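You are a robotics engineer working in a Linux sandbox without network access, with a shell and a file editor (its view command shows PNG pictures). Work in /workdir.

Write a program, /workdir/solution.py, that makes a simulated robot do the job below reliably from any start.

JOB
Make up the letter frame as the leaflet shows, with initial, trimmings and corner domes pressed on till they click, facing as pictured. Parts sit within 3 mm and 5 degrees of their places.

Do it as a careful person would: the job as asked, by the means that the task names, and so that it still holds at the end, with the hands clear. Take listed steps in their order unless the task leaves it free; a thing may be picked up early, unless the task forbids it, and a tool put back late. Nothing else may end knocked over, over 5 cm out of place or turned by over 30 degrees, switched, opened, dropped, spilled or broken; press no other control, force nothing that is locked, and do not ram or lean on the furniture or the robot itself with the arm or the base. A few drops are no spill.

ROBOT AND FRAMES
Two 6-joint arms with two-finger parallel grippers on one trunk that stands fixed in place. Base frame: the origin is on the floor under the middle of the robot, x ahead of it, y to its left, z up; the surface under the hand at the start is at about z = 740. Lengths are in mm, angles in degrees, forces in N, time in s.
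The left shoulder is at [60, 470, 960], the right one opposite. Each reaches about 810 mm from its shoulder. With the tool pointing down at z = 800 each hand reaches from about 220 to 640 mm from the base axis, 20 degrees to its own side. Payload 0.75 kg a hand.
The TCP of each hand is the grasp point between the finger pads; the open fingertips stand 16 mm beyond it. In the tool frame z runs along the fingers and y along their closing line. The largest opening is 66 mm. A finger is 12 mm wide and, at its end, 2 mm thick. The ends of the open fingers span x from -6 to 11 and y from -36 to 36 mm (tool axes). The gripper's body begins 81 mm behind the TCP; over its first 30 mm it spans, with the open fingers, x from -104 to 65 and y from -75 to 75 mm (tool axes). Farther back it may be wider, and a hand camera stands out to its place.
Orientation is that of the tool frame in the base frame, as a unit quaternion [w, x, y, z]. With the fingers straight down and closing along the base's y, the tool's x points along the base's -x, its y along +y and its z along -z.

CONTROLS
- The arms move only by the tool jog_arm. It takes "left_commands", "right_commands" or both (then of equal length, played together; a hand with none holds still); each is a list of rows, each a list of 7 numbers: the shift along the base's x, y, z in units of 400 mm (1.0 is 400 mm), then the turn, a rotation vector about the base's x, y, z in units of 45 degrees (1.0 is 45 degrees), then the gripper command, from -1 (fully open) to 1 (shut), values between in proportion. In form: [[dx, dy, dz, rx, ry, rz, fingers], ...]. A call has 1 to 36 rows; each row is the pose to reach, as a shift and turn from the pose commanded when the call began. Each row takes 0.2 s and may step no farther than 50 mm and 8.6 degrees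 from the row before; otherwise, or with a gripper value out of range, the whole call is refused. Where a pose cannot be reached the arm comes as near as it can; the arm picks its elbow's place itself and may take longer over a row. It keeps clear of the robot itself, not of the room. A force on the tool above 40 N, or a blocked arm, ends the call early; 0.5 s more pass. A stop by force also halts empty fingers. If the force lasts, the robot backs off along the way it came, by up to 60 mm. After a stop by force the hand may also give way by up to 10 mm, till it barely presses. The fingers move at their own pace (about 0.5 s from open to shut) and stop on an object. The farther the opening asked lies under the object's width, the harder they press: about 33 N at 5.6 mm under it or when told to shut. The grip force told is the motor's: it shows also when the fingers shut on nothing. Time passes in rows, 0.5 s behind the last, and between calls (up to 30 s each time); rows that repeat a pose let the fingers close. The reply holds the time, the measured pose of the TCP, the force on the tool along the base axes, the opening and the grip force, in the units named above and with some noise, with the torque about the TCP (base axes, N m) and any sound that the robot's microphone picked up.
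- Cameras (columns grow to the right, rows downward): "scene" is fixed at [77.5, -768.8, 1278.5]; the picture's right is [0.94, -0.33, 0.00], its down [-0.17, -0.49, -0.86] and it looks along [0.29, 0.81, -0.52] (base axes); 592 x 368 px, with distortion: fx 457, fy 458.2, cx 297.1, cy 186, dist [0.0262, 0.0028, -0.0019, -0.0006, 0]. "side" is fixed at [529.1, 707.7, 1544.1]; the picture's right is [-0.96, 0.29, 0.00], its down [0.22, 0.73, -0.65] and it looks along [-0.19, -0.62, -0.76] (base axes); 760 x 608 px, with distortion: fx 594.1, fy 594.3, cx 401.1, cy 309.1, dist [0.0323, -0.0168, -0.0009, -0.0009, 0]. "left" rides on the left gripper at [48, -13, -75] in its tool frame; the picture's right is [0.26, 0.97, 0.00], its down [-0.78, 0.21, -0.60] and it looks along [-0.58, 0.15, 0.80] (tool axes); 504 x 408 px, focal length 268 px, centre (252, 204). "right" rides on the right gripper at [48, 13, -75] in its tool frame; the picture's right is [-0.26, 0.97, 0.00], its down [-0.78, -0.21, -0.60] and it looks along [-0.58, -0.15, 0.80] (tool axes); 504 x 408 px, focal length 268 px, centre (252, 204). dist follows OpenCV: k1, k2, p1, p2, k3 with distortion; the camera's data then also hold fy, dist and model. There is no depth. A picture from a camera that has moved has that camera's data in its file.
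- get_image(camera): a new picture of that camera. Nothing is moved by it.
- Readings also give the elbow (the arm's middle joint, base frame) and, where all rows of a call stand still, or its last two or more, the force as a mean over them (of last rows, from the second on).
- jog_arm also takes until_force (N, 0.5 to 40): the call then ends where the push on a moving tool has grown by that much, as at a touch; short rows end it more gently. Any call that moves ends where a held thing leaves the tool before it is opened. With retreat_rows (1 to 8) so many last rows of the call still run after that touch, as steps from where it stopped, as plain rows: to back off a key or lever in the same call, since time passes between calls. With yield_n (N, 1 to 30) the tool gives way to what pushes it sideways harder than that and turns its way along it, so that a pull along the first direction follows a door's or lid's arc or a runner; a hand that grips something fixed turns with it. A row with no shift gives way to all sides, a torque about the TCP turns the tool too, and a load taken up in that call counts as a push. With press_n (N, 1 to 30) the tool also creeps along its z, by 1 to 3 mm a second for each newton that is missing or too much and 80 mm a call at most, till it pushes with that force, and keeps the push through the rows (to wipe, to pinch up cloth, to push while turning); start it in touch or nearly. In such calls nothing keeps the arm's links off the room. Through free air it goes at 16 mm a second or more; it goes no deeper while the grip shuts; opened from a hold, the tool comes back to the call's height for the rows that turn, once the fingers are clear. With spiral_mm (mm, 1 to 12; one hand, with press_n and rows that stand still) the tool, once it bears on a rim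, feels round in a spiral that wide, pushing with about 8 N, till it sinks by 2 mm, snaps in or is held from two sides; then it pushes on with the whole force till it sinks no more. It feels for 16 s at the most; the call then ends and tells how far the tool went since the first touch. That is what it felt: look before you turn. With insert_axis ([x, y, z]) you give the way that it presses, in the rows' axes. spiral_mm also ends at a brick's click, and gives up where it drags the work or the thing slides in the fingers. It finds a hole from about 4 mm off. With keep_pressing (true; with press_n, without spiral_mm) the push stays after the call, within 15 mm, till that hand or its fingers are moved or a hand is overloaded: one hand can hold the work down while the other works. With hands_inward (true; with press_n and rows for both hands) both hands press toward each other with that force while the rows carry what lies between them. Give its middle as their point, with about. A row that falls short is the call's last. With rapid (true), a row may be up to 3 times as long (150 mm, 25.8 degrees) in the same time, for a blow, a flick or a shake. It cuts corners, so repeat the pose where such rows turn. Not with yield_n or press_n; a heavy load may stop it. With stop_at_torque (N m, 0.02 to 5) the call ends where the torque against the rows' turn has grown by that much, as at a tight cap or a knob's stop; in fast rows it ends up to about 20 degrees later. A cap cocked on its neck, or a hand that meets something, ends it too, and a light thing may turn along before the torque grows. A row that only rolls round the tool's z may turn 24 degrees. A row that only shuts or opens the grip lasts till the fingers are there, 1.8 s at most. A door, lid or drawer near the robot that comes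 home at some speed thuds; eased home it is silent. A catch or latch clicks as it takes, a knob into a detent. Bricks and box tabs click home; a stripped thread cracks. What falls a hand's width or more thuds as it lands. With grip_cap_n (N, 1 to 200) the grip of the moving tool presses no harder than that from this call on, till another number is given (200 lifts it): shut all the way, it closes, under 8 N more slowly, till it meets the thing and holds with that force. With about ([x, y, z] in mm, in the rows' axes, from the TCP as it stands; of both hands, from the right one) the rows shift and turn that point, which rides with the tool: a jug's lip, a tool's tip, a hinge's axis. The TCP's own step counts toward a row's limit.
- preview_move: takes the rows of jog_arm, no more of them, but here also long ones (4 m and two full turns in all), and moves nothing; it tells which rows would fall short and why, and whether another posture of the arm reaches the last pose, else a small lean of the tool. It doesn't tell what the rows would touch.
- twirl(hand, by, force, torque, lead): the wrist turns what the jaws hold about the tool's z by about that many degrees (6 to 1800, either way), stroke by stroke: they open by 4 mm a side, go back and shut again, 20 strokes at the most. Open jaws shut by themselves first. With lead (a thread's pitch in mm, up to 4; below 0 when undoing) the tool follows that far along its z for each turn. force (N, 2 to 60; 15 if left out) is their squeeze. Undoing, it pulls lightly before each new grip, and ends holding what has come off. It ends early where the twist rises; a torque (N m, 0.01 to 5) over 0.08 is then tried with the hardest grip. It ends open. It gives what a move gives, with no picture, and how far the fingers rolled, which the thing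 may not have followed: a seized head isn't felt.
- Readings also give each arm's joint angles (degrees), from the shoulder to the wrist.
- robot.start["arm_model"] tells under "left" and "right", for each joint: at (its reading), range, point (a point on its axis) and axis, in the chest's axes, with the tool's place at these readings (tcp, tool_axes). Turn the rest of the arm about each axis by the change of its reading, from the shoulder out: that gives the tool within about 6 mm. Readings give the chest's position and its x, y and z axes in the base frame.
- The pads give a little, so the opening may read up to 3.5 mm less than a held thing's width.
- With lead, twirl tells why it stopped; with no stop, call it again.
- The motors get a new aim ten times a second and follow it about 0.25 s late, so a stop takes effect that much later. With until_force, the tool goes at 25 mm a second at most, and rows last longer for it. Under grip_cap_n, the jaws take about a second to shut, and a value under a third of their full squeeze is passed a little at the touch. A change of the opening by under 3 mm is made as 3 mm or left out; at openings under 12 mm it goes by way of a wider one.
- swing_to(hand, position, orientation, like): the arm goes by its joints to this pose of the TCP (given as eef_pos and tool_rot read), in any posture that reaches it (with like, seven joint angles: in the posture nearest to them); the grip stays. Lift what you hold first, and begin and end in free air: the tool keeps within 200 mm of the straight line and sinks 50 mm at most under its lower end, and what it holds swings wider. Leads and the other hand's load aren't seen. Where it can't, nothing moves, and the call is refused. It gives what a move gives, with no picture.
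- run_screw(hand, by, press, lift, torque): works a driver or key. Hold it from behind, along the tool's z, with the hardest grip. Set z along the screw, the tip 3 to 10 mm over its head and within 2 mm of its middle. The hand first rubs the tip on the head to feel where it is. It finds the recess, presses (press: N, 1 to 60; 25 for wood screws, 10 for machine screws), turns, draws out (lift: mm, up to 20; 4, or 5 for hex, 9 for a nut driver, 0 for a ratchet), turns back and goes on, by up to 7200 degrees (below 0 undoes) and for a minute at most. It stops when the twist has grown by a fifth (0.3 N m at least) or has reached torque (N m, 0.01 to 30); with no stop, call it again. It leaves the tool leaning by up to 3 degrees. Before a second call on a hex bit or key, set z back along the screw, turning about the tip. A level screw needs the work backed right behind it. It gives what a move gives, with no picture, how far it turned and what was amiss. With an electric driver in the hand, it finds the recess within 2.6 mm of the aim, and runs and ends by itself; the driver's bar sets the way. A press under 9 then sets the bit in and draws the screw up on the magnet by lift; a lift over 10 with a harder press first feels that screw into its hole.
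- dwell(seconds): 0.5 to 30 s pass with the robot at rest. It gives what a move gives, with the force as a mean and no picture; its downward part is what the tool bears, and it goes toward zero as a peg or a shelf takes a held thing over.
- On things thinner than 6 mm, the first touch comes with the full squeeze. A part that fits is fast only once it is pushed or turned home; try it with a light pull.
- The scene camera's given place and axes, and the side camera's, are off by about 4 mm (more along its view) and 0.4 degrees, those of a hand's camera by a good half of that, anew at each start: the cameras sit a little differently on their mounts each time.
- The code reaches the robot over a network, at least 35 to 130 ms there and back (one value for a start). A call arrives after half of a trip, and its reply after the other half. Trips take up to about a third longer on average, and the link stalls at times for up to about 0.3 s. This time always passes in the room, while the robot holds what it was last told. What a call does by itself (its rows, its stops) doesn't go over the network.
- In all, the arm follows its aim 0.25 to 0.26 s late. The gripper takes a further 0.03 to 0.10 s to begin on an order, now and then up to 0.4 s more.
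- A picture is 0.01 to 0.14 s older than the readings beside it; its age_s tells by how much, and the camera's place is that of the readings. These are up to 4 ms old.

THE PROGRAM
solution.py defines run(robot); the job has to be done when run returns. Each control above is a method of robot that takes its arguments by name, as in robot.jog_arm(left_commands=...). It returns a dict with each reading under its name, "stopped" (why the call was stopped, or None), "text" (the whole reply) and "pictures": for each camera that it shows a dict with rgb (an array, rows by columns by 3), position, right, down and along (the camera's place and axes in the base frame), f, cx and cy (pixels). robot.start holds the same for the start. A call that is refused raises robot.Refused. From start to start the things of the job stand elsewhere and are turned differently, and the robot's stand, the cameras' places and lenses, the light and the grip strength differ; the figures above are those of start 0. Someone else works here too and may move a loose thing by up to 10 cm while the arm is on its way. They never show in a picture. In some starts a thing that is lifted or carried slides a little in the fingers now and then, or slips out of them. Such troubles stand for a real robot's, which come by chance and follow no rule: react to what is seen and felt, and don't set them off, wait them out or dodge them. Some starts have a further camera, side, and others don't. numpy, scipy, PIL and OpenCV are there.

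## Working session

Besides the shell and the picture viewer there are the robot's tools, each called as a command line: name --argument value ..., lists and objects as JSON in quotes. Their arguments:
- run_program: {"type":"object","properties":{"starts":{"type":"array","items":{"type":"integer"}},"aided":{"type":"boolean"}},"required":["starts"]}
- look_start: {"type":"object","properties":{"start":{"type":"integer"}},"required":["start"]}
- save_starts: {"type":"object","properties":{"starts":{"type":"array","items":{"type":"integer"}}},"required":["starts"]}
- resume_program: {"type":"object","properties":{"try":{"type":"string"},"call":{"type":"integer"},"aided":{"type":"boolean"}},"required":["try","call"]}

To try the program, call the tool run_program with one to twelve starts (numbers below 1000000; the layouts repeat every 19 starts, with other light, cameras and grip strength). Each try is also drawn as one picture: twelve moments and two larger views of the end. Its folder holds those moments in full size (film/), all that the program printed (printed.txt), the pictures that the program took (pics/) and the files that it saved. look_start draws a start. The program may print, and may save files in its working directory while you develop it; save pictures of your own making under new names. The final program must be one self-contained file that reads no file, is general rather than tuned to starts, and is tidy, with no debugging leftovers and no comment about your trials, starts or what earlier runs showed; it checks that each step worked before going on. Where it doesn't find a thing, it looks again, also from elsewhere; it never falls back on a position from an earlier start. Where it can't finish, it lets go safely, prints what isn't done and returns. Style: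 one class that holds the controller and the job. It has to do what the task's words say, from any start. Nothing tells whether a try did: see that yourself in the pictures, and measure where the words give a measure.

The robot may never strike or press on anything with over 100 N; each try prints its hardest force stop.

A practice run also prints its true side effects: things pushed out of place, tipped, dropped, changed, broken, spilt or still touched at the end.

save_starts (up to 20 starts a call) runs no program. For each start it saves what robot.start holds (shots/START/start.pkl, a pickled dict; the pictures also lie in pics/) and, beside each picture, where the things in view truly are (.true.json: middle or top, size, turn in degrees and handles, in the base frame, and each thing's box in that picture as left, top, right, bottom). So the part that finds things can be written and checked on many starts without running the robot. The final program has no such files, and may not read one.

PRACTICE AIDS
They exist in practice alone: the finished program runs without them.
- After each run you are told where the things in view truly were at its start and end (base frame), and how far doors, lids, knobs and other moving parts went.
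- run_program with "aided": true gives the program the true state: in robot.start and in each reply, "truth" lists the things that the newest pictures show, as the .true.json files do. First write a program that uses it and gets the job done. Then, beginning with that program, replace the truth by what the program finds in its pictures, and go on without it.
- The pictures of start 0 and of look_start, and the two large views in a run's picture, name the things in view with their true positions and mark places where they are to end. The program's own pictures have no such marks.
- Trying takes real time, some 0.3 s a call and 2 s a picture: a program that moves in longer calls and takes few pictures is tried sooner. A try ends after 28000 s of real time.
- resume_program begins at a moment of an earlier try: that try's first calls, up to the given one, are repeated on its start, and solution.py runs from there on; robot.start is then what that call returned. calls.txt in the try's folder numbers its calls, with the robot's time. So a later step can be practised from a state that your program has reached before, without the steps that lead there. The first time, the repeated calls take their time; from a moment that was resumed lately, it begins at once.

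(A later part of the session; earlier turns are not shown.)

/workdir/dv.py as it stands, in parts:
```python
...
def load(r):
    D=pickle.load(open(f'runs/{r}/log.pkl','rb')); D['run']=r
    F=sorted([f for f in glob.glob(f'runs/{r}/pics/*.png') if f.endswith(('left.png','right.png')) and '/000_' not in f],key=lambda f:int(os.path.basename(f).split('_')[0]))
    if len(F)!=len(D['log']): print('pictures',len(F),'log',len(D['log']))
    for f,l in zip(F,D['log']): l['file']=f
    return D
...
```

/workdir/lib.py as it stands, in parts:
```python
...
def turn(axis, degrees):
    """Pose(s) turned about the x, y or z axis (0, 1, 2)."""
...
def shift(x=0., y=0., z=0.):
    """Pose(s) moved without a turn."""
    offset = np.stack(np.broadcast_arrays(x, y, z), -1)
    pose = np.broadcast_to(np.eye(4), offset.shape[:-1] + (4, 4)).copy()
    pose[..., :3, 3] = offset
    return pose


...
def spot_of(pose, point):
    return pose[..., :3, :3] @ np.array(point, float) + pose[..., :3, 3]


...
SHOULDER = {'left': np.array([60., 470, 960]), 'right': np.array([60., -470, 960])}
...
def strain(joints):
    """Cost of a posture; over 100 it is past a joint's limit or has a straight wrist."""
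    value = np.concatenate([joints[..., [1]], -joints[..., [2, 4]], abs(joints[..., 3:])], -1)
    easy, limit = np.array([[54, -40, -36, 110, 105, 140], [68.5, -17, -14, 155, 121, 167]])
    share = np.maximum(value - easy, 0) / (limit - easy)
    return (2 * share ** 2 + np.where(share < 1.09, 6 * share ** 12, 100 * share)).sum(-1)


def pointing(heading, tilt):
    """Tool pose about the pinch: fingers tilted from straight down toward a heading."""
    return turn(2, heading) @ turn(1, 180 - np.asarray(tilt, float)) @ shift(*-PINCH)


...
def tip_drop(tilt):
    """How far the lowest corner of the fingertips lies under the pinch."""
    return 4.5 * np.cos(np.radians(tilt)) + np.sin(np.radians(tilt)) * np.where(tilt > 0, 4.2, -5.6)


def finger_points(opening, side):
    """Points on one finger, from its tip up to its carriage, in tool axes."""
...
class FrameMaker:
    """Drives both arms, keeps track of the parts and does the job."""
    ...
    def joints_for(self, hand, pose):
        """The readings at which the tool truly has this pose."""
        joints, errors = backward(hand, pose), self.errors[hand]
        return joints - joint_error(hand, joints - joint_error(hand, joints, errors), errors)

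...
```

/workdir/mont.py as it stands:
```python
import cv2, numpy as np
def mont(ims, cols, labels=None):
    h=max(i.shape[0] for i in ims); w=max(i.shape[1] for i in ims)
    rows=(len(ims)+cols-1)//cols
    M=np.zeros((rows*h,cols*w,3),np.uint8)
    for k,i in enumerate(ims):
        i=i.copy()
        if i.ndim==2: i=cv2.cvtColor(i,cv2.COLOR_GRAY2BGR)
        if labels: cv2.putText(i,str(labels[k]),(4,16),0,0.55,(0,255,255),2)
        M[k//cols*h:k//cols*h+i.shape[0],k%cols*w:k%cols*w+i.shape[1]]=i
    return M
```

```bash
cd /workdir; cat > t105.py <<'E'
from dv import *
for r in ('033_start113','029_start94','033_start87','033_start125'):
  D=load(r); b=FrameMaker.__new__(FrameMaker); b.errors=D['errors']; spot=spot_of(D['board'],(104,79,25))
  print(r,spot,D['errors']['right'][:12])
  hd=np.degrees(np.arctan2(*(spot-SHOULDER['right'])[1::-1]))
  for t in (40,45,50,55,60,65):
    T=shift(*spot)@turn(2,hd)@turn(1,180-t)@shift(*-finger_points(0,1)[0]); q=b.joints_for('right',T)
    T2=shift(*spot-[0,0,13-2-tip_drop(t)])@pointing(hd,t); q2=b.joints_for('right',T2)
    print(t,q.round(1),strain(q).round(1),'| held',q2.round(1),strain(q2).round(1))
E
python3 t105.py
```

```text
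033_start113 [665.82 -32.9  772.95] [-0.9   0.08  0.06  1.93 -0.06 -4.41 -0.    0.79 -1.53  0.69  0.21  0.  ]
40 [36.4 80.6 10.8 -1.8 48.9  4.5] 320.4 | held [36.4 81.6 10.8 -1.8 47.9  4.5] 327.9
45 [36.4 74.5 25.6 -1.8 35.3  4.5] 146.3 | held [36.4 76.2 24.3 -1.8 34.8  4.5] 158.5
50 [36.4 69.6 38.2 -1.8 22.5  4.5] 18.0 | held [36.4 71.3 36.9 -1.8 22.1  4.5] 123.3
55 [36.4 67.5 45.7 -1.8 12.1  4.5] 22.6 | held [36.4 69.3 44.1 -1.8 11.8  4.5] 125.8
60 [36.4 66.6 50.9 -1.8  2.8  4.5] 158.1 | held [36.4 68.5 49.  -1.8  2.6  4.5] 164.3
65 [  36.4   66.5   54.5  178.     6.8 -175.7] 430.2 | held [  36.4   68.6   52.4  178.     6.7 -175.7] 436.4
029_start94 [665.5  -32.05 773.15] [-0.38 -0.64  0.57  1.87 -0.67 -4.41  0.    0.44  0.09  2.6  -1.17 -0.  ]
40 [36.4 80.5 11.1 -1.7 48.8  4.4] 318.5 | held [36.4 81.6 11.1 -1.7 47.7  4.4] 326.1
45 [36.4 74.6 25.6 -1.7 35.3  4.4] 146.7 | held [36.4 76.2 24.3 -1.7 34.9  4.4] 159.1
50 [36.4 69.6 38.4 -1.7 22.5  4.4] 17.5 | held [36.4 71.3 37.  -1.7 22.1  4.4] 123.0
55 [36.4 67.4 45.9 -1.7 12.2  4.4] 22.1 | held [36.4 69.2 44.3 -1.7 11.9  4.4] 125.0
60 [36.4 66.5 51.1 -1.7  2.9  4.4] 157.5 | held [36.4 68.4 49.3 -1.7  2.7  4.4] 163.4
65 [  36.4   66.4   54.7 -182.     7.1  184.5] 472.3 | held [  36.4   68.5   52.6 -182.     7.1  184.5] 478.2
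033_start87 [668.14 -87.77 772.69] [ 0.99  0.41  0.67 -2.06 -0.78  5.1   0.   -0.24  0.85  1.23 -0.3   0.  ]
40 [31.9 65.9 40.1  1.7 34.2 -5. ] 1.9 | held [31.9 67.  40.1  1.7 33.2 -5. ] 3.3
45 [31.9 62.8 49.1  1.7 23.4 -5. ] 1.4 | held [31.9 64.1 48.6  1.7 22.6 -5. ] 1.8
50 [31.9 60.9 55.7  1.7 13.6 -5. ] 9.9 | held [31.9 62.5 54.9  1.7 12.9 -5. ] 13.5
55 [31.9 60.1 60.8  1.7  4.5 -5. ] 147.8 | held [31.9 61.8 59.6  1.7  3.9 -5. ] 150.7
60 [  31.9   59.9   64.6  182.4    5.7 -185.2] 480.8 | held [  31.9   61.8   63.2  182.4    6.1 -185.2] 479.1
65 [  31.9   60.5   67.4  182.4   14.  -185.2] 347.4 | held [  31.9   62.4   65.7 -177.6   14.3  174.8] 294.7
033_start125 [668.01 -86.46 772.89] [ 0.45  0.56 -0.41 -1.6  -0.49  5.15 -0.    1.54 -1.71  1.74 -0.01  0.  ]
40 [31.9 65.9 40.   1.7 34.4 -5.1] 1.9 | held [31.9 67.  40.   1.7 33.4 -5.1] 3.2
45 [31.9 62.7 49.1  1.7 23.6 -5.1] 1.4 | held [31.9 64.  48.6  1.7 22.7 -5.1] 1.8
50 [31.9 60.9 55.7  1.7 13.8 -5.1] 9.4 | held [31.9 62.4 54.8  1.7 13.1 -5.1] 12.7
55 [31.9 60.  60.7  1.7  4.6 -5.1] 147.3 | held [31.9 61.6 59.6  1.7  4.  -5.1] 150.1
60 [  31.9   59.8   64.5 -178.5    5.4  174.8] 432.2 | held [  31.9   61.6   63.1 -178.5    5.8  174.8] 430.5
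65 [  31.9   60.3   67.3 -178.5   13.7  174.8] 298.4 | held [  31.9   62.3   65.6 -178.5   14.   174.8] 297.7
```

```bash
cd /workdir/src && wc -l *.py | tail -80 && cat a_head.py b_kit.py
```

```text
   209 a_head.py
   244 b_kit.py
   368 c_vision.py
   337 d_motion.py
    76 dev.py
    29 e10.py
     4 e11.py
     5 e12.py
    23 e13.py
    39 e14.py
    16 e15.py
    15 e16.py
    20 e17.py
    17 e18.py
     5 e19.py
    34 e7.py
     8 e8.py
    17 e9.py
   631 e_job.py
    95 x0.py
    55 x1.py
     4 z_run.py
  2251 total
"""Makes up the rose letter frame with two soft arms and their hand cameras.

The arms are first calibrated on the pegs of the board. Each part is then found by its colour,
measured by fitting its outline, gripped, measured again in the fingers, set on its peg and
pressed home. Lengths are in mm, angles in degrees, forces in N; poses are 4 x 4 matrices.
"""
from itertools import product
from types import SimpleNamespace as Record

import cv2
import numpy as np
from scipy.optimize import least_squares
from scipy.spatial import ConvexHull
from scipy.spatial.transform import Rotation


# ---------------------------------------------------------------- geometry

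def turn(axis, degrees):
    """Pose(s) turned about the x, y or z axis (0, 1, 2)."""
    angle = np.radians(degrees)
    pose = np.broadcast_to(np.eye(4), np.shape(angle) + (4, 4)).copy()
    i, j = (axis + 1) % 3, (axis + 2) % 3
    pose[..., i, i] = pose[..., j, j] = np.cos(angle)
    pose[..., j, i], pose[..., i, j] = np.sin(angle), -np.sin(angle)
    return pose


def shift(x=0., y=0., z=0.):
    """Pose(s) moved without a turn."""
    offset = np.stack(np.broadcast_arrays(x, y, z), -1)
    pose = np.broadcast_to(np.eye(4), offset.shape[:-1] + (4, 4)).copy()
    pose[..., :3, 3] = offset
    return pose


def screw(step):
    """Pose from a shift and a rotation vector, six numbers in all."""
    pose = shift(*step[:3])
    pose[:3, :3] = cv2.Rodrigues(np.radians(np.array(step[3:], float)))[0]
    return pose


def rotation_between(start, end):
    """Rotation vector, in the outer axes, that turns one pose into the other."""
    matrix = end[..., :3, :3] @ np.swapaxes(start[..., :3, :3], -1, -2)
    return Rotation.from_matrix(matrix).as_rotvec(degrees=True)


def moved(pose, points):
    return points @ np.swapaxes(pose[..., :3, :3], -1, -2) + pose[..., None, :3, 3]


def spot_of(pose, point):
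    return pose[..., :3, :3] @ np.array(point, float) + pose[..., :3, 3]


def flat(x, y, z, yaw):
    return shift(x, y, z) @ turn(2, yaw)


def yaw_of(pose):
    return np.degrees(np.arctan2(pose[..., 1, 0], pose[..., 0, 0]))


def slope_of(pose):
    return np.degrees(np.arccos(np.clip(pose[..., 2, 2], -1, 1)))


def wrapped(degrees, period=360):
    return (degrees + period / 2) % period - period / 2


inverse = np.linalg.inv
norm = np.linalg.norm


# ---------------------------------------------------------------- the robot

HANDS = ('left', 'right')
SIDE = {'left': 1, 'right': -1}
SHOULDER = {'left': np.array([60., 470, 960]), 'right': np.array([60., -470, 960])}
JOINT_SIGNS = {'left': np.array([-1, 1, 1, -1, 1, -1]), 'right': np.ones(6)}
ELBOW_OFFSET, LINK, WRIST_TO_TCP = 59.55, 300., 199.7
STIFFNESS = np.array([6e3, 6e3, 7e3, 2e3, 2e3, 2e3])    # N mm for each degree of lag
FULL_OPENING = 66.
JOINT_CEILING = np.array([175, 69.9, 178, 175, 126, 175])
TOUCH_GIVE = .2    # how far the fingertips seem to sink into what they touch
PINCH = np.array([4., 0., 12.])    # the spot between the pads that holds a part, in tool axes
OPEN_TIPS = np.array([[3.3, 33, 16.5], [3.3, -33, 16.5]])
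FINGER_ROOT = [(-9, 0, -40.5), (22.7, 14, -40.5), (22.7, 18.6, -40.5), (-9, 18.6, -40.5)]
FINGER_IN_VIEW = [np.array(FINGER_ROOT + corners) for corners in (    # blade and carriage; y counts from the pad
    list(product((-1.6, 8.2), (0, 1.5), [16.5])),
    [(-12, 0, -66), (-10, 30, -42), (31.5, 30, -42), (31.5, 30, -62), (24, 14, -62)])]
CAMERA_MOUNT = {hand: shift(48, -13 * SIDE[hand], -75) @ turn(2, 90 - 15 * SIDE[hand])
                @ turn(0, -36.47) for hand in HANDS}
# Spread of an arm's unknowns: each joint's offset, sag and run-out; the camera's shift and turn.
ERROR_SPREAD = np.repeat([3., 3., .6, 2.2, 5., .3], [6, 6, 12, 2, 1, 3])


def joint_frames(hand, joints):
    """Frames of the six joints and, last, of the tool."""
    waist = shift(*SHOULDER[hand]) @ turn(2, joints[..., 0])
    upper = waist @ turn(1, joints[..., 1])
    fore = upper @ shift(ELBOW_OFFSET, 0, LINK) @ turn(1, joints[..., 2])
    roll = fore @ shift(z=LINK) @ turn(2, joints[..., 3])
    wrist = roll @ turn(1, joints[..., 4])
    spin = wrist @ turn(2, joints[..., 5])
    return waist, upper, fore, roll, wrist, spin, spin @ shift(z=WRIST_TO_TCP)


def forward(hand, joints):
    return joint_frames(hand, joints)[-1]


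def jacobian(hand, joints, point=(0, 0, 0)):
    """Shift (per radian) and turn of a tool point with each joint."""
    *frames, tool = joint_frames(hand, joints)
    tip = spot_of(tool, point)
    axes = [frame[..., :3, axis] for frame, axis in zip(frames, (2, 1, 1, 2, 1, 2))]
    return np.stack([np.concatenate([np.cross(axis, tip - frame[..., :3, 3]), axis], -1)
                     for frame, axis in zip(frames, axes)], -1)


def arm_joints(hand, wrist):
    """Waist, shoulder and elbow for a place of the wrist; a stretched arm if out of reach."""
    x, y, z = np.moveaxis(wrist - SHOULDER[hand], -1, 0)
    upper, radius = np.hypot(LINK, ELBOW_OFFSET), np.hypot(x, y)
    span = np.clip(np.hypot(radius, z), 10, upper + LINK - 1e-3)
    line = np.arctan2(radius, z)
    shoulder = line - np.arccos((upper ** 2 + span ** 2 - LINK ** 2) / (2 * upper * span))
    shoulder = shoulder - np.arctan2(ELBOW_OFFSET, LINK)
    forearm = line + np.arccos((LINK ** 2 + span ** 2 - upper ** 2) / (2 * LINK * span))
    return np.degrees(np.stack([np.arctan2(y, x), shoulder, forearm - shoulder], -1))


def backward(hand, pose):
    arm = arm_joints(hand, pose[..., :3, 3] - WRIST_TO_TCP * pose[..., :3, 2])
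    rest = turn(1, -arm[..., 1] - arm[..., 2]) @ turn(2, -arm[..., 0]) @ pose
    wrist = [np.arctan2(rest[..., 1, 2], rest[..., 0, 2]), np.radians(slope_of(rest)),
             np.arctan2(rest[..., 2, 1], -rest[..., 2, 0])]
    return np.concatenate([arm, np.degrees(np.stack(wrist, -1))], -1)


def joint_error(hand, joints, errors):
    """How far the joints truly lie from their readings."""
    offset, sag, sine, cosine = errors[:24].reshape(4, 6)
    load, angles = jacobian(hand, joints)[..., 2, :] / 1000, np.radians(joints)
    return offset + sag * load + sine * np.sin(angles) + cosine * np.cos(angles)


def camera_mount(hand, errors):
    return CAMERA_MOUNT[hand] @ screw(errors[24:])


def camera_pose(hand, joints, errors):
    return forward(hand, joints + joint_error(hand, joints, errors)) @ camera_mount(hand, errors)


def play_of_joints(hand, joints):
    """Middle and half width of the band in which friction holds a joint off its command."""
    friction = np.zeros_like(joints) + [.17, .3, .3, .22, .22, .22]
    friction[..., 1] += .0016 * abs(jacobian(hand, joints)[..., 2, 1])
    return friction * [0, -1, 0, 0, 0, 0] - [0, .45, .25, .03, .17, .03], friction


def strain(joints):
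    """Cost of a posture; over 100 it is past a joint's limit or has a straight wrist."""
    value = np.concatenate([joints[..., [1]], -joints[..., [2, 4]], abs(joints[..., 3:])], -1)
    easy, limit = np.array([[54, -40, -36, 110, 105, 140], [68.5, -17, -14, 155, 121, 167]])
    share = np.maximum(value - easy, 0) / (limit - easy)
    return (2 * share ** 2 + np.where(share < 1.09, 6 * share ** 12, 100 * share)).sum(-1)


def pointing(heading, tilt):
    """Tool pose about the pinch: fingers tilted from straight down toward a heading."""
    return turn(2, heading) @ turn(1, 180 - np.asarray(tilt, float)) @ shift(*-PINCH)


def pinch_frame(tool):
    """Level axes at a tool's pinch: x along its heading, y along the fingers' closing line."""
    return flat(*spot_of(tool, PINCH), yaw_of(tool @ turn(2, 90)) - 90)


def tip_drop(tilt):
    """How far the lowest corner of the fingertips lies under the pinch."""
    return 4.5 * np.cos(np.radians(tilt)) + np.sin(np.radians(tilt)) * np.where(tilt > 0, 4.2, -5.6)


def finger_points(opening, side):
    """Points on one finger, from its tip up to its carriage, in tool axes."""
    depths = np.array([0, 4, 9, 15, 22, 30, 42, 57.])
    blade = [(8.2 + .255 * d - across * (9.8 + .385 * d), opening / 2 + out * (1.5 + .3 * d), 16.5 - d)
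             for d, across, out in product(depths, (0, .5, 1), (0, 1))]
    carriage = list(product((-10, 31.5), opening / 2 + np.array([0, 15, 30]), (-42, -62)))
    return np.array(blade + carriage) * [1, side, 1]


def hand_points(hand, opening):
    """Points on the fingers, the gripper's body, the block on its back and the camera."""
    body = [*product((-34, 34), (-75, -38, 0, 38, 75), (-81, -111)), *product((-104, -70), (-32, 32), (-95, -140))]
    camera = [(x, y - 13 * SIDE[hand], z) for x, z in ((55, -69), (65, -83), (41, -80)) for y in (-11, 0, 11)]
    return np.vstack([finger_points(opening, 1), finger_points(opening, -1), body, camera])


def stand_gap(hand, joints):
    """How far the hand, going by its readings, stays off the robot's stand."""
    x, _, z = np.moveaxis(moved(forward(hand, joints), hand_points(hand, FULL_OPENING)) - [170, 0, 830], -1, 0)
    return np.where((x > 0) & (z > 0), np.hypot(x, z), np.maximum(x, z)).min(-1)


# ---------------------------------------------------------------- the kit
# Board axes: u to the right and v away from the robot, from the middle of its top face.
# A part's axes are those of the board once it faces as pictured, from the middle of its underside.

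def circle(radius, z, u=0., v=0., count=24):
    angles = np.arange(count) * 2 * np.pi / count
    return np.c_[u + radius * np.cos(angles), v + radius * np.sin(angles), z + 0 * angles]


def lathe(*profile, u=0., v=0.):
    return np.vstack([circle(radius, z, u, v) for radius, z in profile])


def ball(radius, z, v=0.):
    return lathe(*[(radius * np.cos(a), z + radius * np.sin(a)) for a in np.radians(range(-60, 90, 20))], v=v)


def level_loop(corners, z):
    return np.c_[np.array(corners, float), np.full(len(corners), z)]


def prism(corners, low, high):
    return np.vstack([level_loop(corners, low), level_loop(corners, high)])


def oblong(left, right, half_width):
    return [(left, -half_width), (right, -half_width), (right, half_width), (left, half_width)]


def shape_of(solids, sheets=(), marks=(), tops=(), dotted=False):
    """Convex solids and thin sheets make up the silhouette; marks (loops) and tops (solids) lie on it."""
    return Record(solids=list(solids), sheets=list(sheets), marks=list(marks), tops=list(tops), dotted=dotted, edges=None)


def rose_shape(radii, heights, bud):
    rim = circle(np.array(radii), np.array(heights), count=len(radii))
    return shape_of([lathe((7.5, 0), (7.5, 8)), lathe(*bud, u=-.5)], [rim])


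def moulding_shape(length, lap):
    """A strip with a hole in each half-lapped end; lap gives the heights of those ends."""
    end = length / 2
    steps = np.linspace(22 - end, end - 22, 5)
    body = [prism(oblong(left, right, 11), 0, 12) for left, right in zip(steps, steps[1:])]
    laps = [prism(oblong(side * end, side * (end - 22), 11), *lap) for side in (1, -1)]
    top = end if lap[1] == 12 else end - 22
    holes = [circle(2.8, lap[1], side * (end - 11)) for side in (1, -1)]
    return shape_of(body + laps, marks=[level_loop(oblong(-top, top, 11), 12)] + holes)


LARGE_ROSE = rose_shape(
    [16.6, 15.8, 15.5, 16.3, 16.4, 16.3, 16.6, 16.6, 15, 12.8, 14.6, 15.2, 15.8, 16.1, 16.3, 16.1, 15.3, 13.8, 13.6, 15,
     16.5, 17.6, 18.4, 19, 18.7, 18, 16.1, 15.4, 15.7, 15.7, 15.5, 15.2, 15.1, 14.3, 14, 16.1, 17.2, 17.9, 17.9, 17.3],
    [13.4, 13.1, 11.8, 10.8, 10.9, 12.5, 14.4, 14.9, 13.9, 12.6, 12.4, 13.3, 13.8, 13.5, 12.9, 12.7, 12.5, 11.9, 11.3, 11.4,
     11.5, 11.7, 12.5, 13.1, 13, 12.9, 12.4, 11.9, 12.8, 14.2, 15.1, 15.2, 15.2, 14.5, 12.3, 11.1, 12.6, 14.2, 14.4, 13.7],
    [(12, 17.3), (5, 21)])
MEDIUM_ROSE = rose_shape(
    [14.4, 15.7, 16.4, 16.4, 16, 15.6, 14.7, 14.8, 16, 16.2, 15.7, 14.7, 13.9, 13.3, 12.2, 12.9, 14.3, 15.3, 16.2, 17,
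     17.1, 16.3, 14.9, 12.8, 13.4, 15.4, 16.9, 17.1, 16.6, 16.3, 16.1, 14.7, 13.9, 15.2, 16, 16.3, 16.4, 16.2, 15.2, 13.9],
    [11.1, 11.7, 12.5, 12.9, 12.9, 13, 12.5, 11.1, 11.1, 11.7, 11.9, 11.9, 11.9, 12.1, 11.8, 10.7, 10.6, 11.5, 12.5, 13.3,
     13.8, 13.8, 13.4, 12.6, 11.6, 11.4, 12.1, 12.9, 13.6, 14, 13.9, 13, 11.7, 11.9, 12.5, 12.6, 12.5, 12.3, 12, 11.6],
    [(9.3, 18), (3, 19.5)])
SMALL_ROSE = rose_shape(
    [12.2, 10.9, 12.4, 13.5, 13.9, 13.7, 13.5, 13.4, 13, 11.9, 10.5, 11.7, 13.2, 14.1, 14.3, 14, 13.4, 12.7, 11.9, 12.2,
     13.2, 13.7, 13.9, 13.8, 13.3, 12.4, 13.6, 14.1, 13.8, 13.9, 14.1, 14, 13.7, 12.3, 11.9, 12.9, 13.2, 13.3, 13.3, 13],
    [12.2, 11.8, 11.3, 11.3, 11.3, 11.6, 12.4, 13, 12.7, 11.7, 10.9, 11.1, 12, 12.9, 13.3, 13.6, 13.6, 13.6, 13.2, 12.4,
     12, 12.2, 12.5, 12.6, 12.4, 12, 11.5, 11.6, 11.6, 11.3, 11.4, 12, 12.4, 11.9, 11, 10.9, 11, 11.2, 11.6, 12],
    [(10, 15.5), (6, 18.5)])
LEAF = np.array([(2, 5.1, 9.4), (5.6, 12.3, 10.3), (10.2, 15.3, 11.1), (16.7, 16.6, 11.9), (21.9, 17.1, 12.5),
                 (19.5, 10.3, 11.6), (16.5, 5.5, 11.4), (19.9, 4.5, 13.2)])
SPRIG = shape_of([lathe((7.4, 0), (7.4, 9)), ball(5.7, 12.2)],
                 [np.vstack([LEAF, (27.4, 0, 14.7), LEAF[::-1] * [1, -1, 1]])], tops=[ball(5.7, 12.2)])
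WING, *PEARLS = [np.c_[loop, 9.8 + .32 * np.array(loop)[:, 0]] for loop in [
    [(3, 5.3), (5.3, 10.1), (9.7, 12.8), (13.7, 14.3), (17.3, 14.2), (19.3, 12.2), (19.3, 9.4), (17.6, 5.8), (13.7, 2.8),
     (8.4, -.4), (11.6, -3.8), (14.1, -7.4), (13.9, -10.6), (11.5, -12.2), (8, -11.4), (4.3, -9), (3.1, -6.1)],
    *[circle(1.1, 0, u, v)[:, :2] for u, v in ((12.4, 11.1), (15.8, 11.6), (16.3, 8), (10.9, -9))]]]
BUTTERFLY = shape_of([lathe((7.3, 0), (7.3, 9)), np.vstack([ball(2.3, 11.1, 12.5), ball(1.5, 11.1, -10.1)])],
                     [WING, WING * [-1, 1, 1]], [loop * [side, 1, 1] for loop in [WING] + PEARLS for side in (1, -1)])
BEAD_TOP = 11.8
BEAD = shape_of([lathe((8.7, 0), (8.8, 10.3), (7.6, BEAD_TOP))])
DOME = shape_of([lathe((8, 0), (8, 8), (7, 10.5), (4.1, 12.2), (1, 13))])
CARD = shape_of([prism(oblong(-29, 29, 42), 0, 4)], marks=[circle(2.4, 4, -15, v) for v in (22, -22)])
K_ARM = np.array([(-7, 0), (-2.3, 0), (24, 34), (6, 34), (-7, 15.2)])
INITIAL = shape_of([prism(part, 0, 12) for part in (oblong(-23.1, -7, 34), K_ARM, K_ARM * [1, -1])], dotted=True)
LETTER_PRINTS = """
|                     |                     |    .....            |
|    .+++             |                     |    .###+.    .++.   |
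|    .##+             |                     |     +##+      ++.   |
|    .##+             |     ......+++.      |     .##+      +.    |
|    .##+             |    ...    .+#++     |      ###.    .+     |
|    .##+             |    ..      +###.    |      +##+    +.     |
|    .##+             |            .###.    |      +##+   .+      |
|    .##+             |            .###.    |      .###.  +.      |
|    .##+     .+..    |            .###.    |      .###. .+       |
|    .##+     .+.     |            .###.    |       +##+ ..       |
|    .##+     ..      |      ......+###.    |       .###++        |
|    .##+    ..       |    .+++.   .###.    |       .+###.        |
|    .##+   ..        |   .##+.    .###.    |        +##+         |
|    .##+  .++        |   +##+     .###.    |        .##.         |
|    .##+..+##.       |  .###+     .###+    |         #+          |
|    .###+..##+.      |  .###+     .###+    |         +.          |
|    .##+.  .##+      |  .###+     .###+    |        ..           |
|    .+#+    +##.     |   +###.    .###+    |        +.           |
|    .##+    .##+     |   .+##+.....+##+.   |  .    ..            |
|    .##+     +##+    |    ..++..   .....   |  +.  ..             |
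|    .+#+.    +##+.   |                     |  .+++.              |
|     ....    .....   |                     |                     |
|                     |                     |                     |"""    # in cells of 0.5 mm
LETTERS = {letter: np.float32([[' .+#'.index(cell) for cell in row.split('|')[column]]
                               for row in LETTER_PRINTS.splitlines()[1:]]) for column, letter in enumerate('kay', 1)}


def kind_of(name, shape, tint, leeway, grips, **traits):
    """A sort of part. A grip is a spot (u, v, height), its width, its headings, its tilts and a toll.

    Rough grips are not steady enough to set it on its pegs. The tint is its colour against the
    board's green, within a leeway. It looks the same after a turn by its period. It is gripped with
    the fingertips at least so far over its underside (clearance), at one of its rolls and with at
    most this squeeze, may swivel so far in that grip, and is pressed at one of its crowns. The pegs
    that take it stand so high; it may go on to them leaning about the x axis of its hinge. Holes
    are given where there are two.
    """
    corners = np.vstack(shape.solids + shape.sheets)
    usual = dict(period=360, clearance=2., squeeze=22, swivel=3, clicks=True, peg=7, letter=None, leans=[0],
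                 hinge=np.eye(4), crowns=[(0, 0, corners[:, 2].max())], size=2 * norm(corners[:, :2], axis=1).max(),
                 rough_grips=[], rolls=[0], holes=[])
    return Record(name=name, shape=shape, corners=corners, tint=np.array(tint), leeway=np.array(leeway),
                  grips=grips, **{**usual, **traits})


ALL_ROUND, TILTS = range(0, 360, 10), range(-25, 66, 5)


def round_kind(name, shape, width, tint, leeway, widest_at=0, **traits):
    return kind_of(name, shape, tint, leeway, [((0, 0, widest_at), width, ALL_ROUND, TILTS, 0)], **traits)


def stem_grips(headings):
    """Grips on the sprig's stem from behind its leaves."""
    return [(spot_of(turn(2, heading), (-4.5 - abs(heading) / 20, 0, 0)), 14, [heading], tilts, toll + (heading / 8) ** 2)
            for heading in headings for tilts, toll in ((range(10, 41, 5), 0), ((0, 45, 50), 6))]


def moulding_kind(name, length, lap):
    grips = [((share * length, 0, 0), 21.5, (0, 180), TILTS, 0) for share in (-.38, -.3, -.2, -.1, 0, .1, .2, .3, .38)]
    return kind_of(name, moulding_shape(length, lap), (.115, .57, .03), (.035, .045, .4), grips,
                   period=180, squeeze=30, clicks=False, peg=19 - lap[0], leans=range(-28, 29, 4),
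                   hinge=shift(z=lap[0]), crowns=[(side * (length / 2 - 30), 0, 12) for side in (1, -1)],
                   holes=[(side * (length / 2 - 11), 0, lap[0]) for side in (1, -1)])


KINDS = {kind.name: kind for kind in [
    kind_of('card', CARD, (.615, -.335, -.15), (.08, .15, .35),
            [((0, v, 0), 57.5, (90, 270), TILTS, 0) for v in range(-30, 31, 15)], clearance=-1., squeeze=12, clicks=False,
            peg=11, leans=range(0, 13, 4), hinge=flat(-15, 0, 0, -90), crowns=[(-15, 10, 4), (-15, -10, 4)],
            rolls=range(-8, 9, 4), holes=[(-15, 22, 0), (-15, -22, 0)]),
    kind_of('initial', INITIAL, (.53, .215, -.54), (.12, .1, .35),
            [((-10.5, 0, 0), 25.5, (90, 270), TILTS, 0), ((-8.5, 22.6, 0), 38, (53, 233), TILTS, 3),
             ((-8.5, -22.6, 0), 38, (127, 307), TILTS, 3)], squeeze=30, crowns=[(-15, 0, 12)],
            holes=[(-15, 22, 0), (-15, -22, 0)]),
    moulding_kind('long moulding', 230, (0, 6)),
    moulding_kind('short moulding', 180, (6, 12)),
    kind_of('butterfly', BUTTERFLY, (.71, -.39, -.5), (.1, .25, .35),
            [((0, 1.5, 13.5), 25.5, (0, 180), range(-15, 31, 5), 0), ((0, 1.5, 13.5), 25.5, (0, 180), (35, 40), 4),
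             ((2.7, 1, 15), 40.5, (128, 308), TILTS, 2), ((-2.7, 1, 15), 40.5, (52, 232), TILTS, 2)],
            rough_grips=[((0, 10.8, 16), 39, (90, 270), TILTS, 3)], crowns=[(0, 0, 13)]),
    kind_of('leaf sprig', SPRIG, (-.075, -.105, -.31), (.05, .08, .3), stem_grips([0]),
            rough_grips=stem_grips([-20, -15, -10, -5, 5, 10, 15, 20]), clearance=1., squeeze=26),
    round_kind('small rose', SMALL_ROSE, 21.5, (-.28, .445, -.67), (.15, .08, .5), widest_at=11),
    round_kind('medium rose', MEDIUM_ROSE, 23.5, (.6, .575, -.6), (.17, .08, .5), widest_at=11),
    round_kind('large rose', LARGE_ROSE, 27, (.28, .24, -.25), (.07, .12, .4), widest_at=11),
    round_kind('blue bead', BEAD, 17, (-.085, .735, -.08), (.08, .08, .35), squeeze=30, swivel=.01, letter='y'),
    round_kind('white bead', BEAD, 17, (.2, .475, .22), (.06, .08, .25), squeeze=30, swivel=.01, letter='a'),
    round_kind('yellow bead', BEAD, 17, (.33, -.05, .04), (.09, .3, .2), squeeze=30, swivel=.01, letter='k'),
    round_kind('corner dome', DOME, 15, (.45, -.25, -.62), (.1, .25, .4), squeeze=30, swivel=.01, period=0,
               leans=(0, 5, 10))]}

# The leaflet's steps: each part's place (u, v, height, turn) on the board.
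STEPS = [('card', 0, 18, 0, 0), ('initial', 0, 18, 4, 0),
         ('yellow bead', -30, -47, 0, 0), ('white bead', 0, -47, 0, 0), ('blue bead', 30, -47, 0, 0),
         ('large rose', 67, 43, 0, 0), ('small rose', 50, 8, 0, 0), ('medium rose', 74, -19, 0, 0),
         ('small rose', -52, -4, 0, 0), ('large rose', -67, -43, 0, 0),
         ('butterfly', -62, 40, 0, 0), ('leaf sprig', 59, -50, 0, 0),
         ('long moulding', 0, 79, 0, 0), ('long moulding', 0, -79, 0, 0),
         ('short moulding', -104, 0, 0, 90), ('short moulding', 104, 0, 0, 90),
         *[('corner dome', u, v, 12, 0) for v in (79, -79) for u in (-104, 104)]]
TABLE_TOP, TRAY_FLOOR, BOARD_TOP, RISER_TOP = 740., 744., 748., 750.
BOARD_SIZE = (230, 180)
PEGS = np.array([(u, v, 4) for _, u, v, _, _ in STEPS[2:12]] + [(-15, 40, 5.9), (-15, -4, 5.9)])    # their middles
PINS = [(u, v) for _, u, v, _, _ in STEPS[-4:]]
TRAY = kind_of('tray', shape_of([prism(oblong(-115, 115, 125), 0, 0)]), (.245, .585, -.76), (.05, .06, .35), [],
               period=180)
TRAY_RIM = shape_of([prism(oblong(-126, 126, 136), 0, 9)])
RISER = shape_of([prism(oblong(-20, 20, 32), -10, -2)])
TABLE = shape_of([prism([(-425, -245), (600, -245), (600, 240), (-425, 240)], -48, -8)])
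BOARD = shape_of([prism(oblong(-115, 115, 90), -8, 0)])
HOLDERS = shape_of([prism(np.sign(pin) * np.array(oblong(88, 134, 23)) + [0, 1.08 * pin[1]], -8, -1) for pin in PINS])
PIN_IN_HOLE = shape_of([lathe((3.2, 0), (3.2, .05)), lathe((2.5, 0), (2.5, 6), (1.5, 7))])
BACKGROUNDS = np.array([(0, 0, 0), (.165, .505, -.15), TRAY.tint])    # tints of board, table and tray
CARRY_HEIGHT = 44    # over the board; clears everything that lies on the table
MAP_CORNER, MAP_SIZE = np.array([150., -700.]), np.array([640, 1400])


def peg_shape(u, v, height, radius=2.):
    return shape_of([lathe((radius, 0), (radius, height - radius), (.3 * radius, height), u=u, v=v)])


def joined(shapes, poses):
    return shape_of(*[[moved(pose, piece) for shape, pose in zip(shapes, poses) for piece in getattr(shape, sort)]
                      for sort in ('solids', 'sheets', 'marks', 'tops')])


NEARBY = shift([0, 1.5, -1.5, 0, 0], [0, 0, 0, 1.5, -1.5])    # where a fit is started from
PRESS_OFFSETS = [(0, 0), (1.7, 0), (-1.7, 0), (.5, 1.7), (.5, -1.7)]    # along and across the hand's heading


def likeliest_entry(misses):
    """The offset at which to try a peg next, given where the part bore on it and whether it began to sink there."""
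    offsets = np.array(list(product(np.arange(-5, 5.1, .5), repeat=2)))
    odds = (1 + (norm(offsets, axis=1) / 2.8) ** 2) ** -3
    for spot, caught in misses:
        distance = norm(offsets - spot, axis=1)
        near = np.exp(-(distance / 2.1) ** 4)
        odds *= (1 - .8 * np.exp(-(distance / 1.2) ** 4)) * (.15 + (near if caught else 1 - near))
    return offsets[np.argmax(np.exp(-norm(offsets[:, None] - offsets, axis=-1) ** 2) @ odds)]



def footing(part):
    """For a large part that stands on an edge, axes on that edge with x the way it has to fall; else None."""
    if part.kind.size < 60 or not 60 < slope_of(part.pose) < 120:
        return None
    down = turn(2, np.degrees(np.arctan2(*-part.pose[2, 1::-1])))
    return down @ shift((part.kind.corners @ down[:3, 0]).max()) @ turn(1, 90) @ turn(0, 180)


def face_grips(kind, foot):
    """Grips on the top and the underside of a part that stands on an edge."""
    spots = moved(inverse(foot), np.array([*kind.crowns, np.mean(kind.crowns, 0)]) * [1, 1, .5])
    x, y, z, heading, tilt = np.array([(*spot, *angles) for spot, *angles in product(spots, (90, 270), TILTS)]).T
    return Record(poses=foot @ flat(x, y, np.maximum(z, 16), heading) @ pointing(0, tilt), rough=1,
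                  widths=np.full(len(x), kind.crowns[0][2]), costs=(tilt / 30) ** 2 + (y / 45) ** 2)
```

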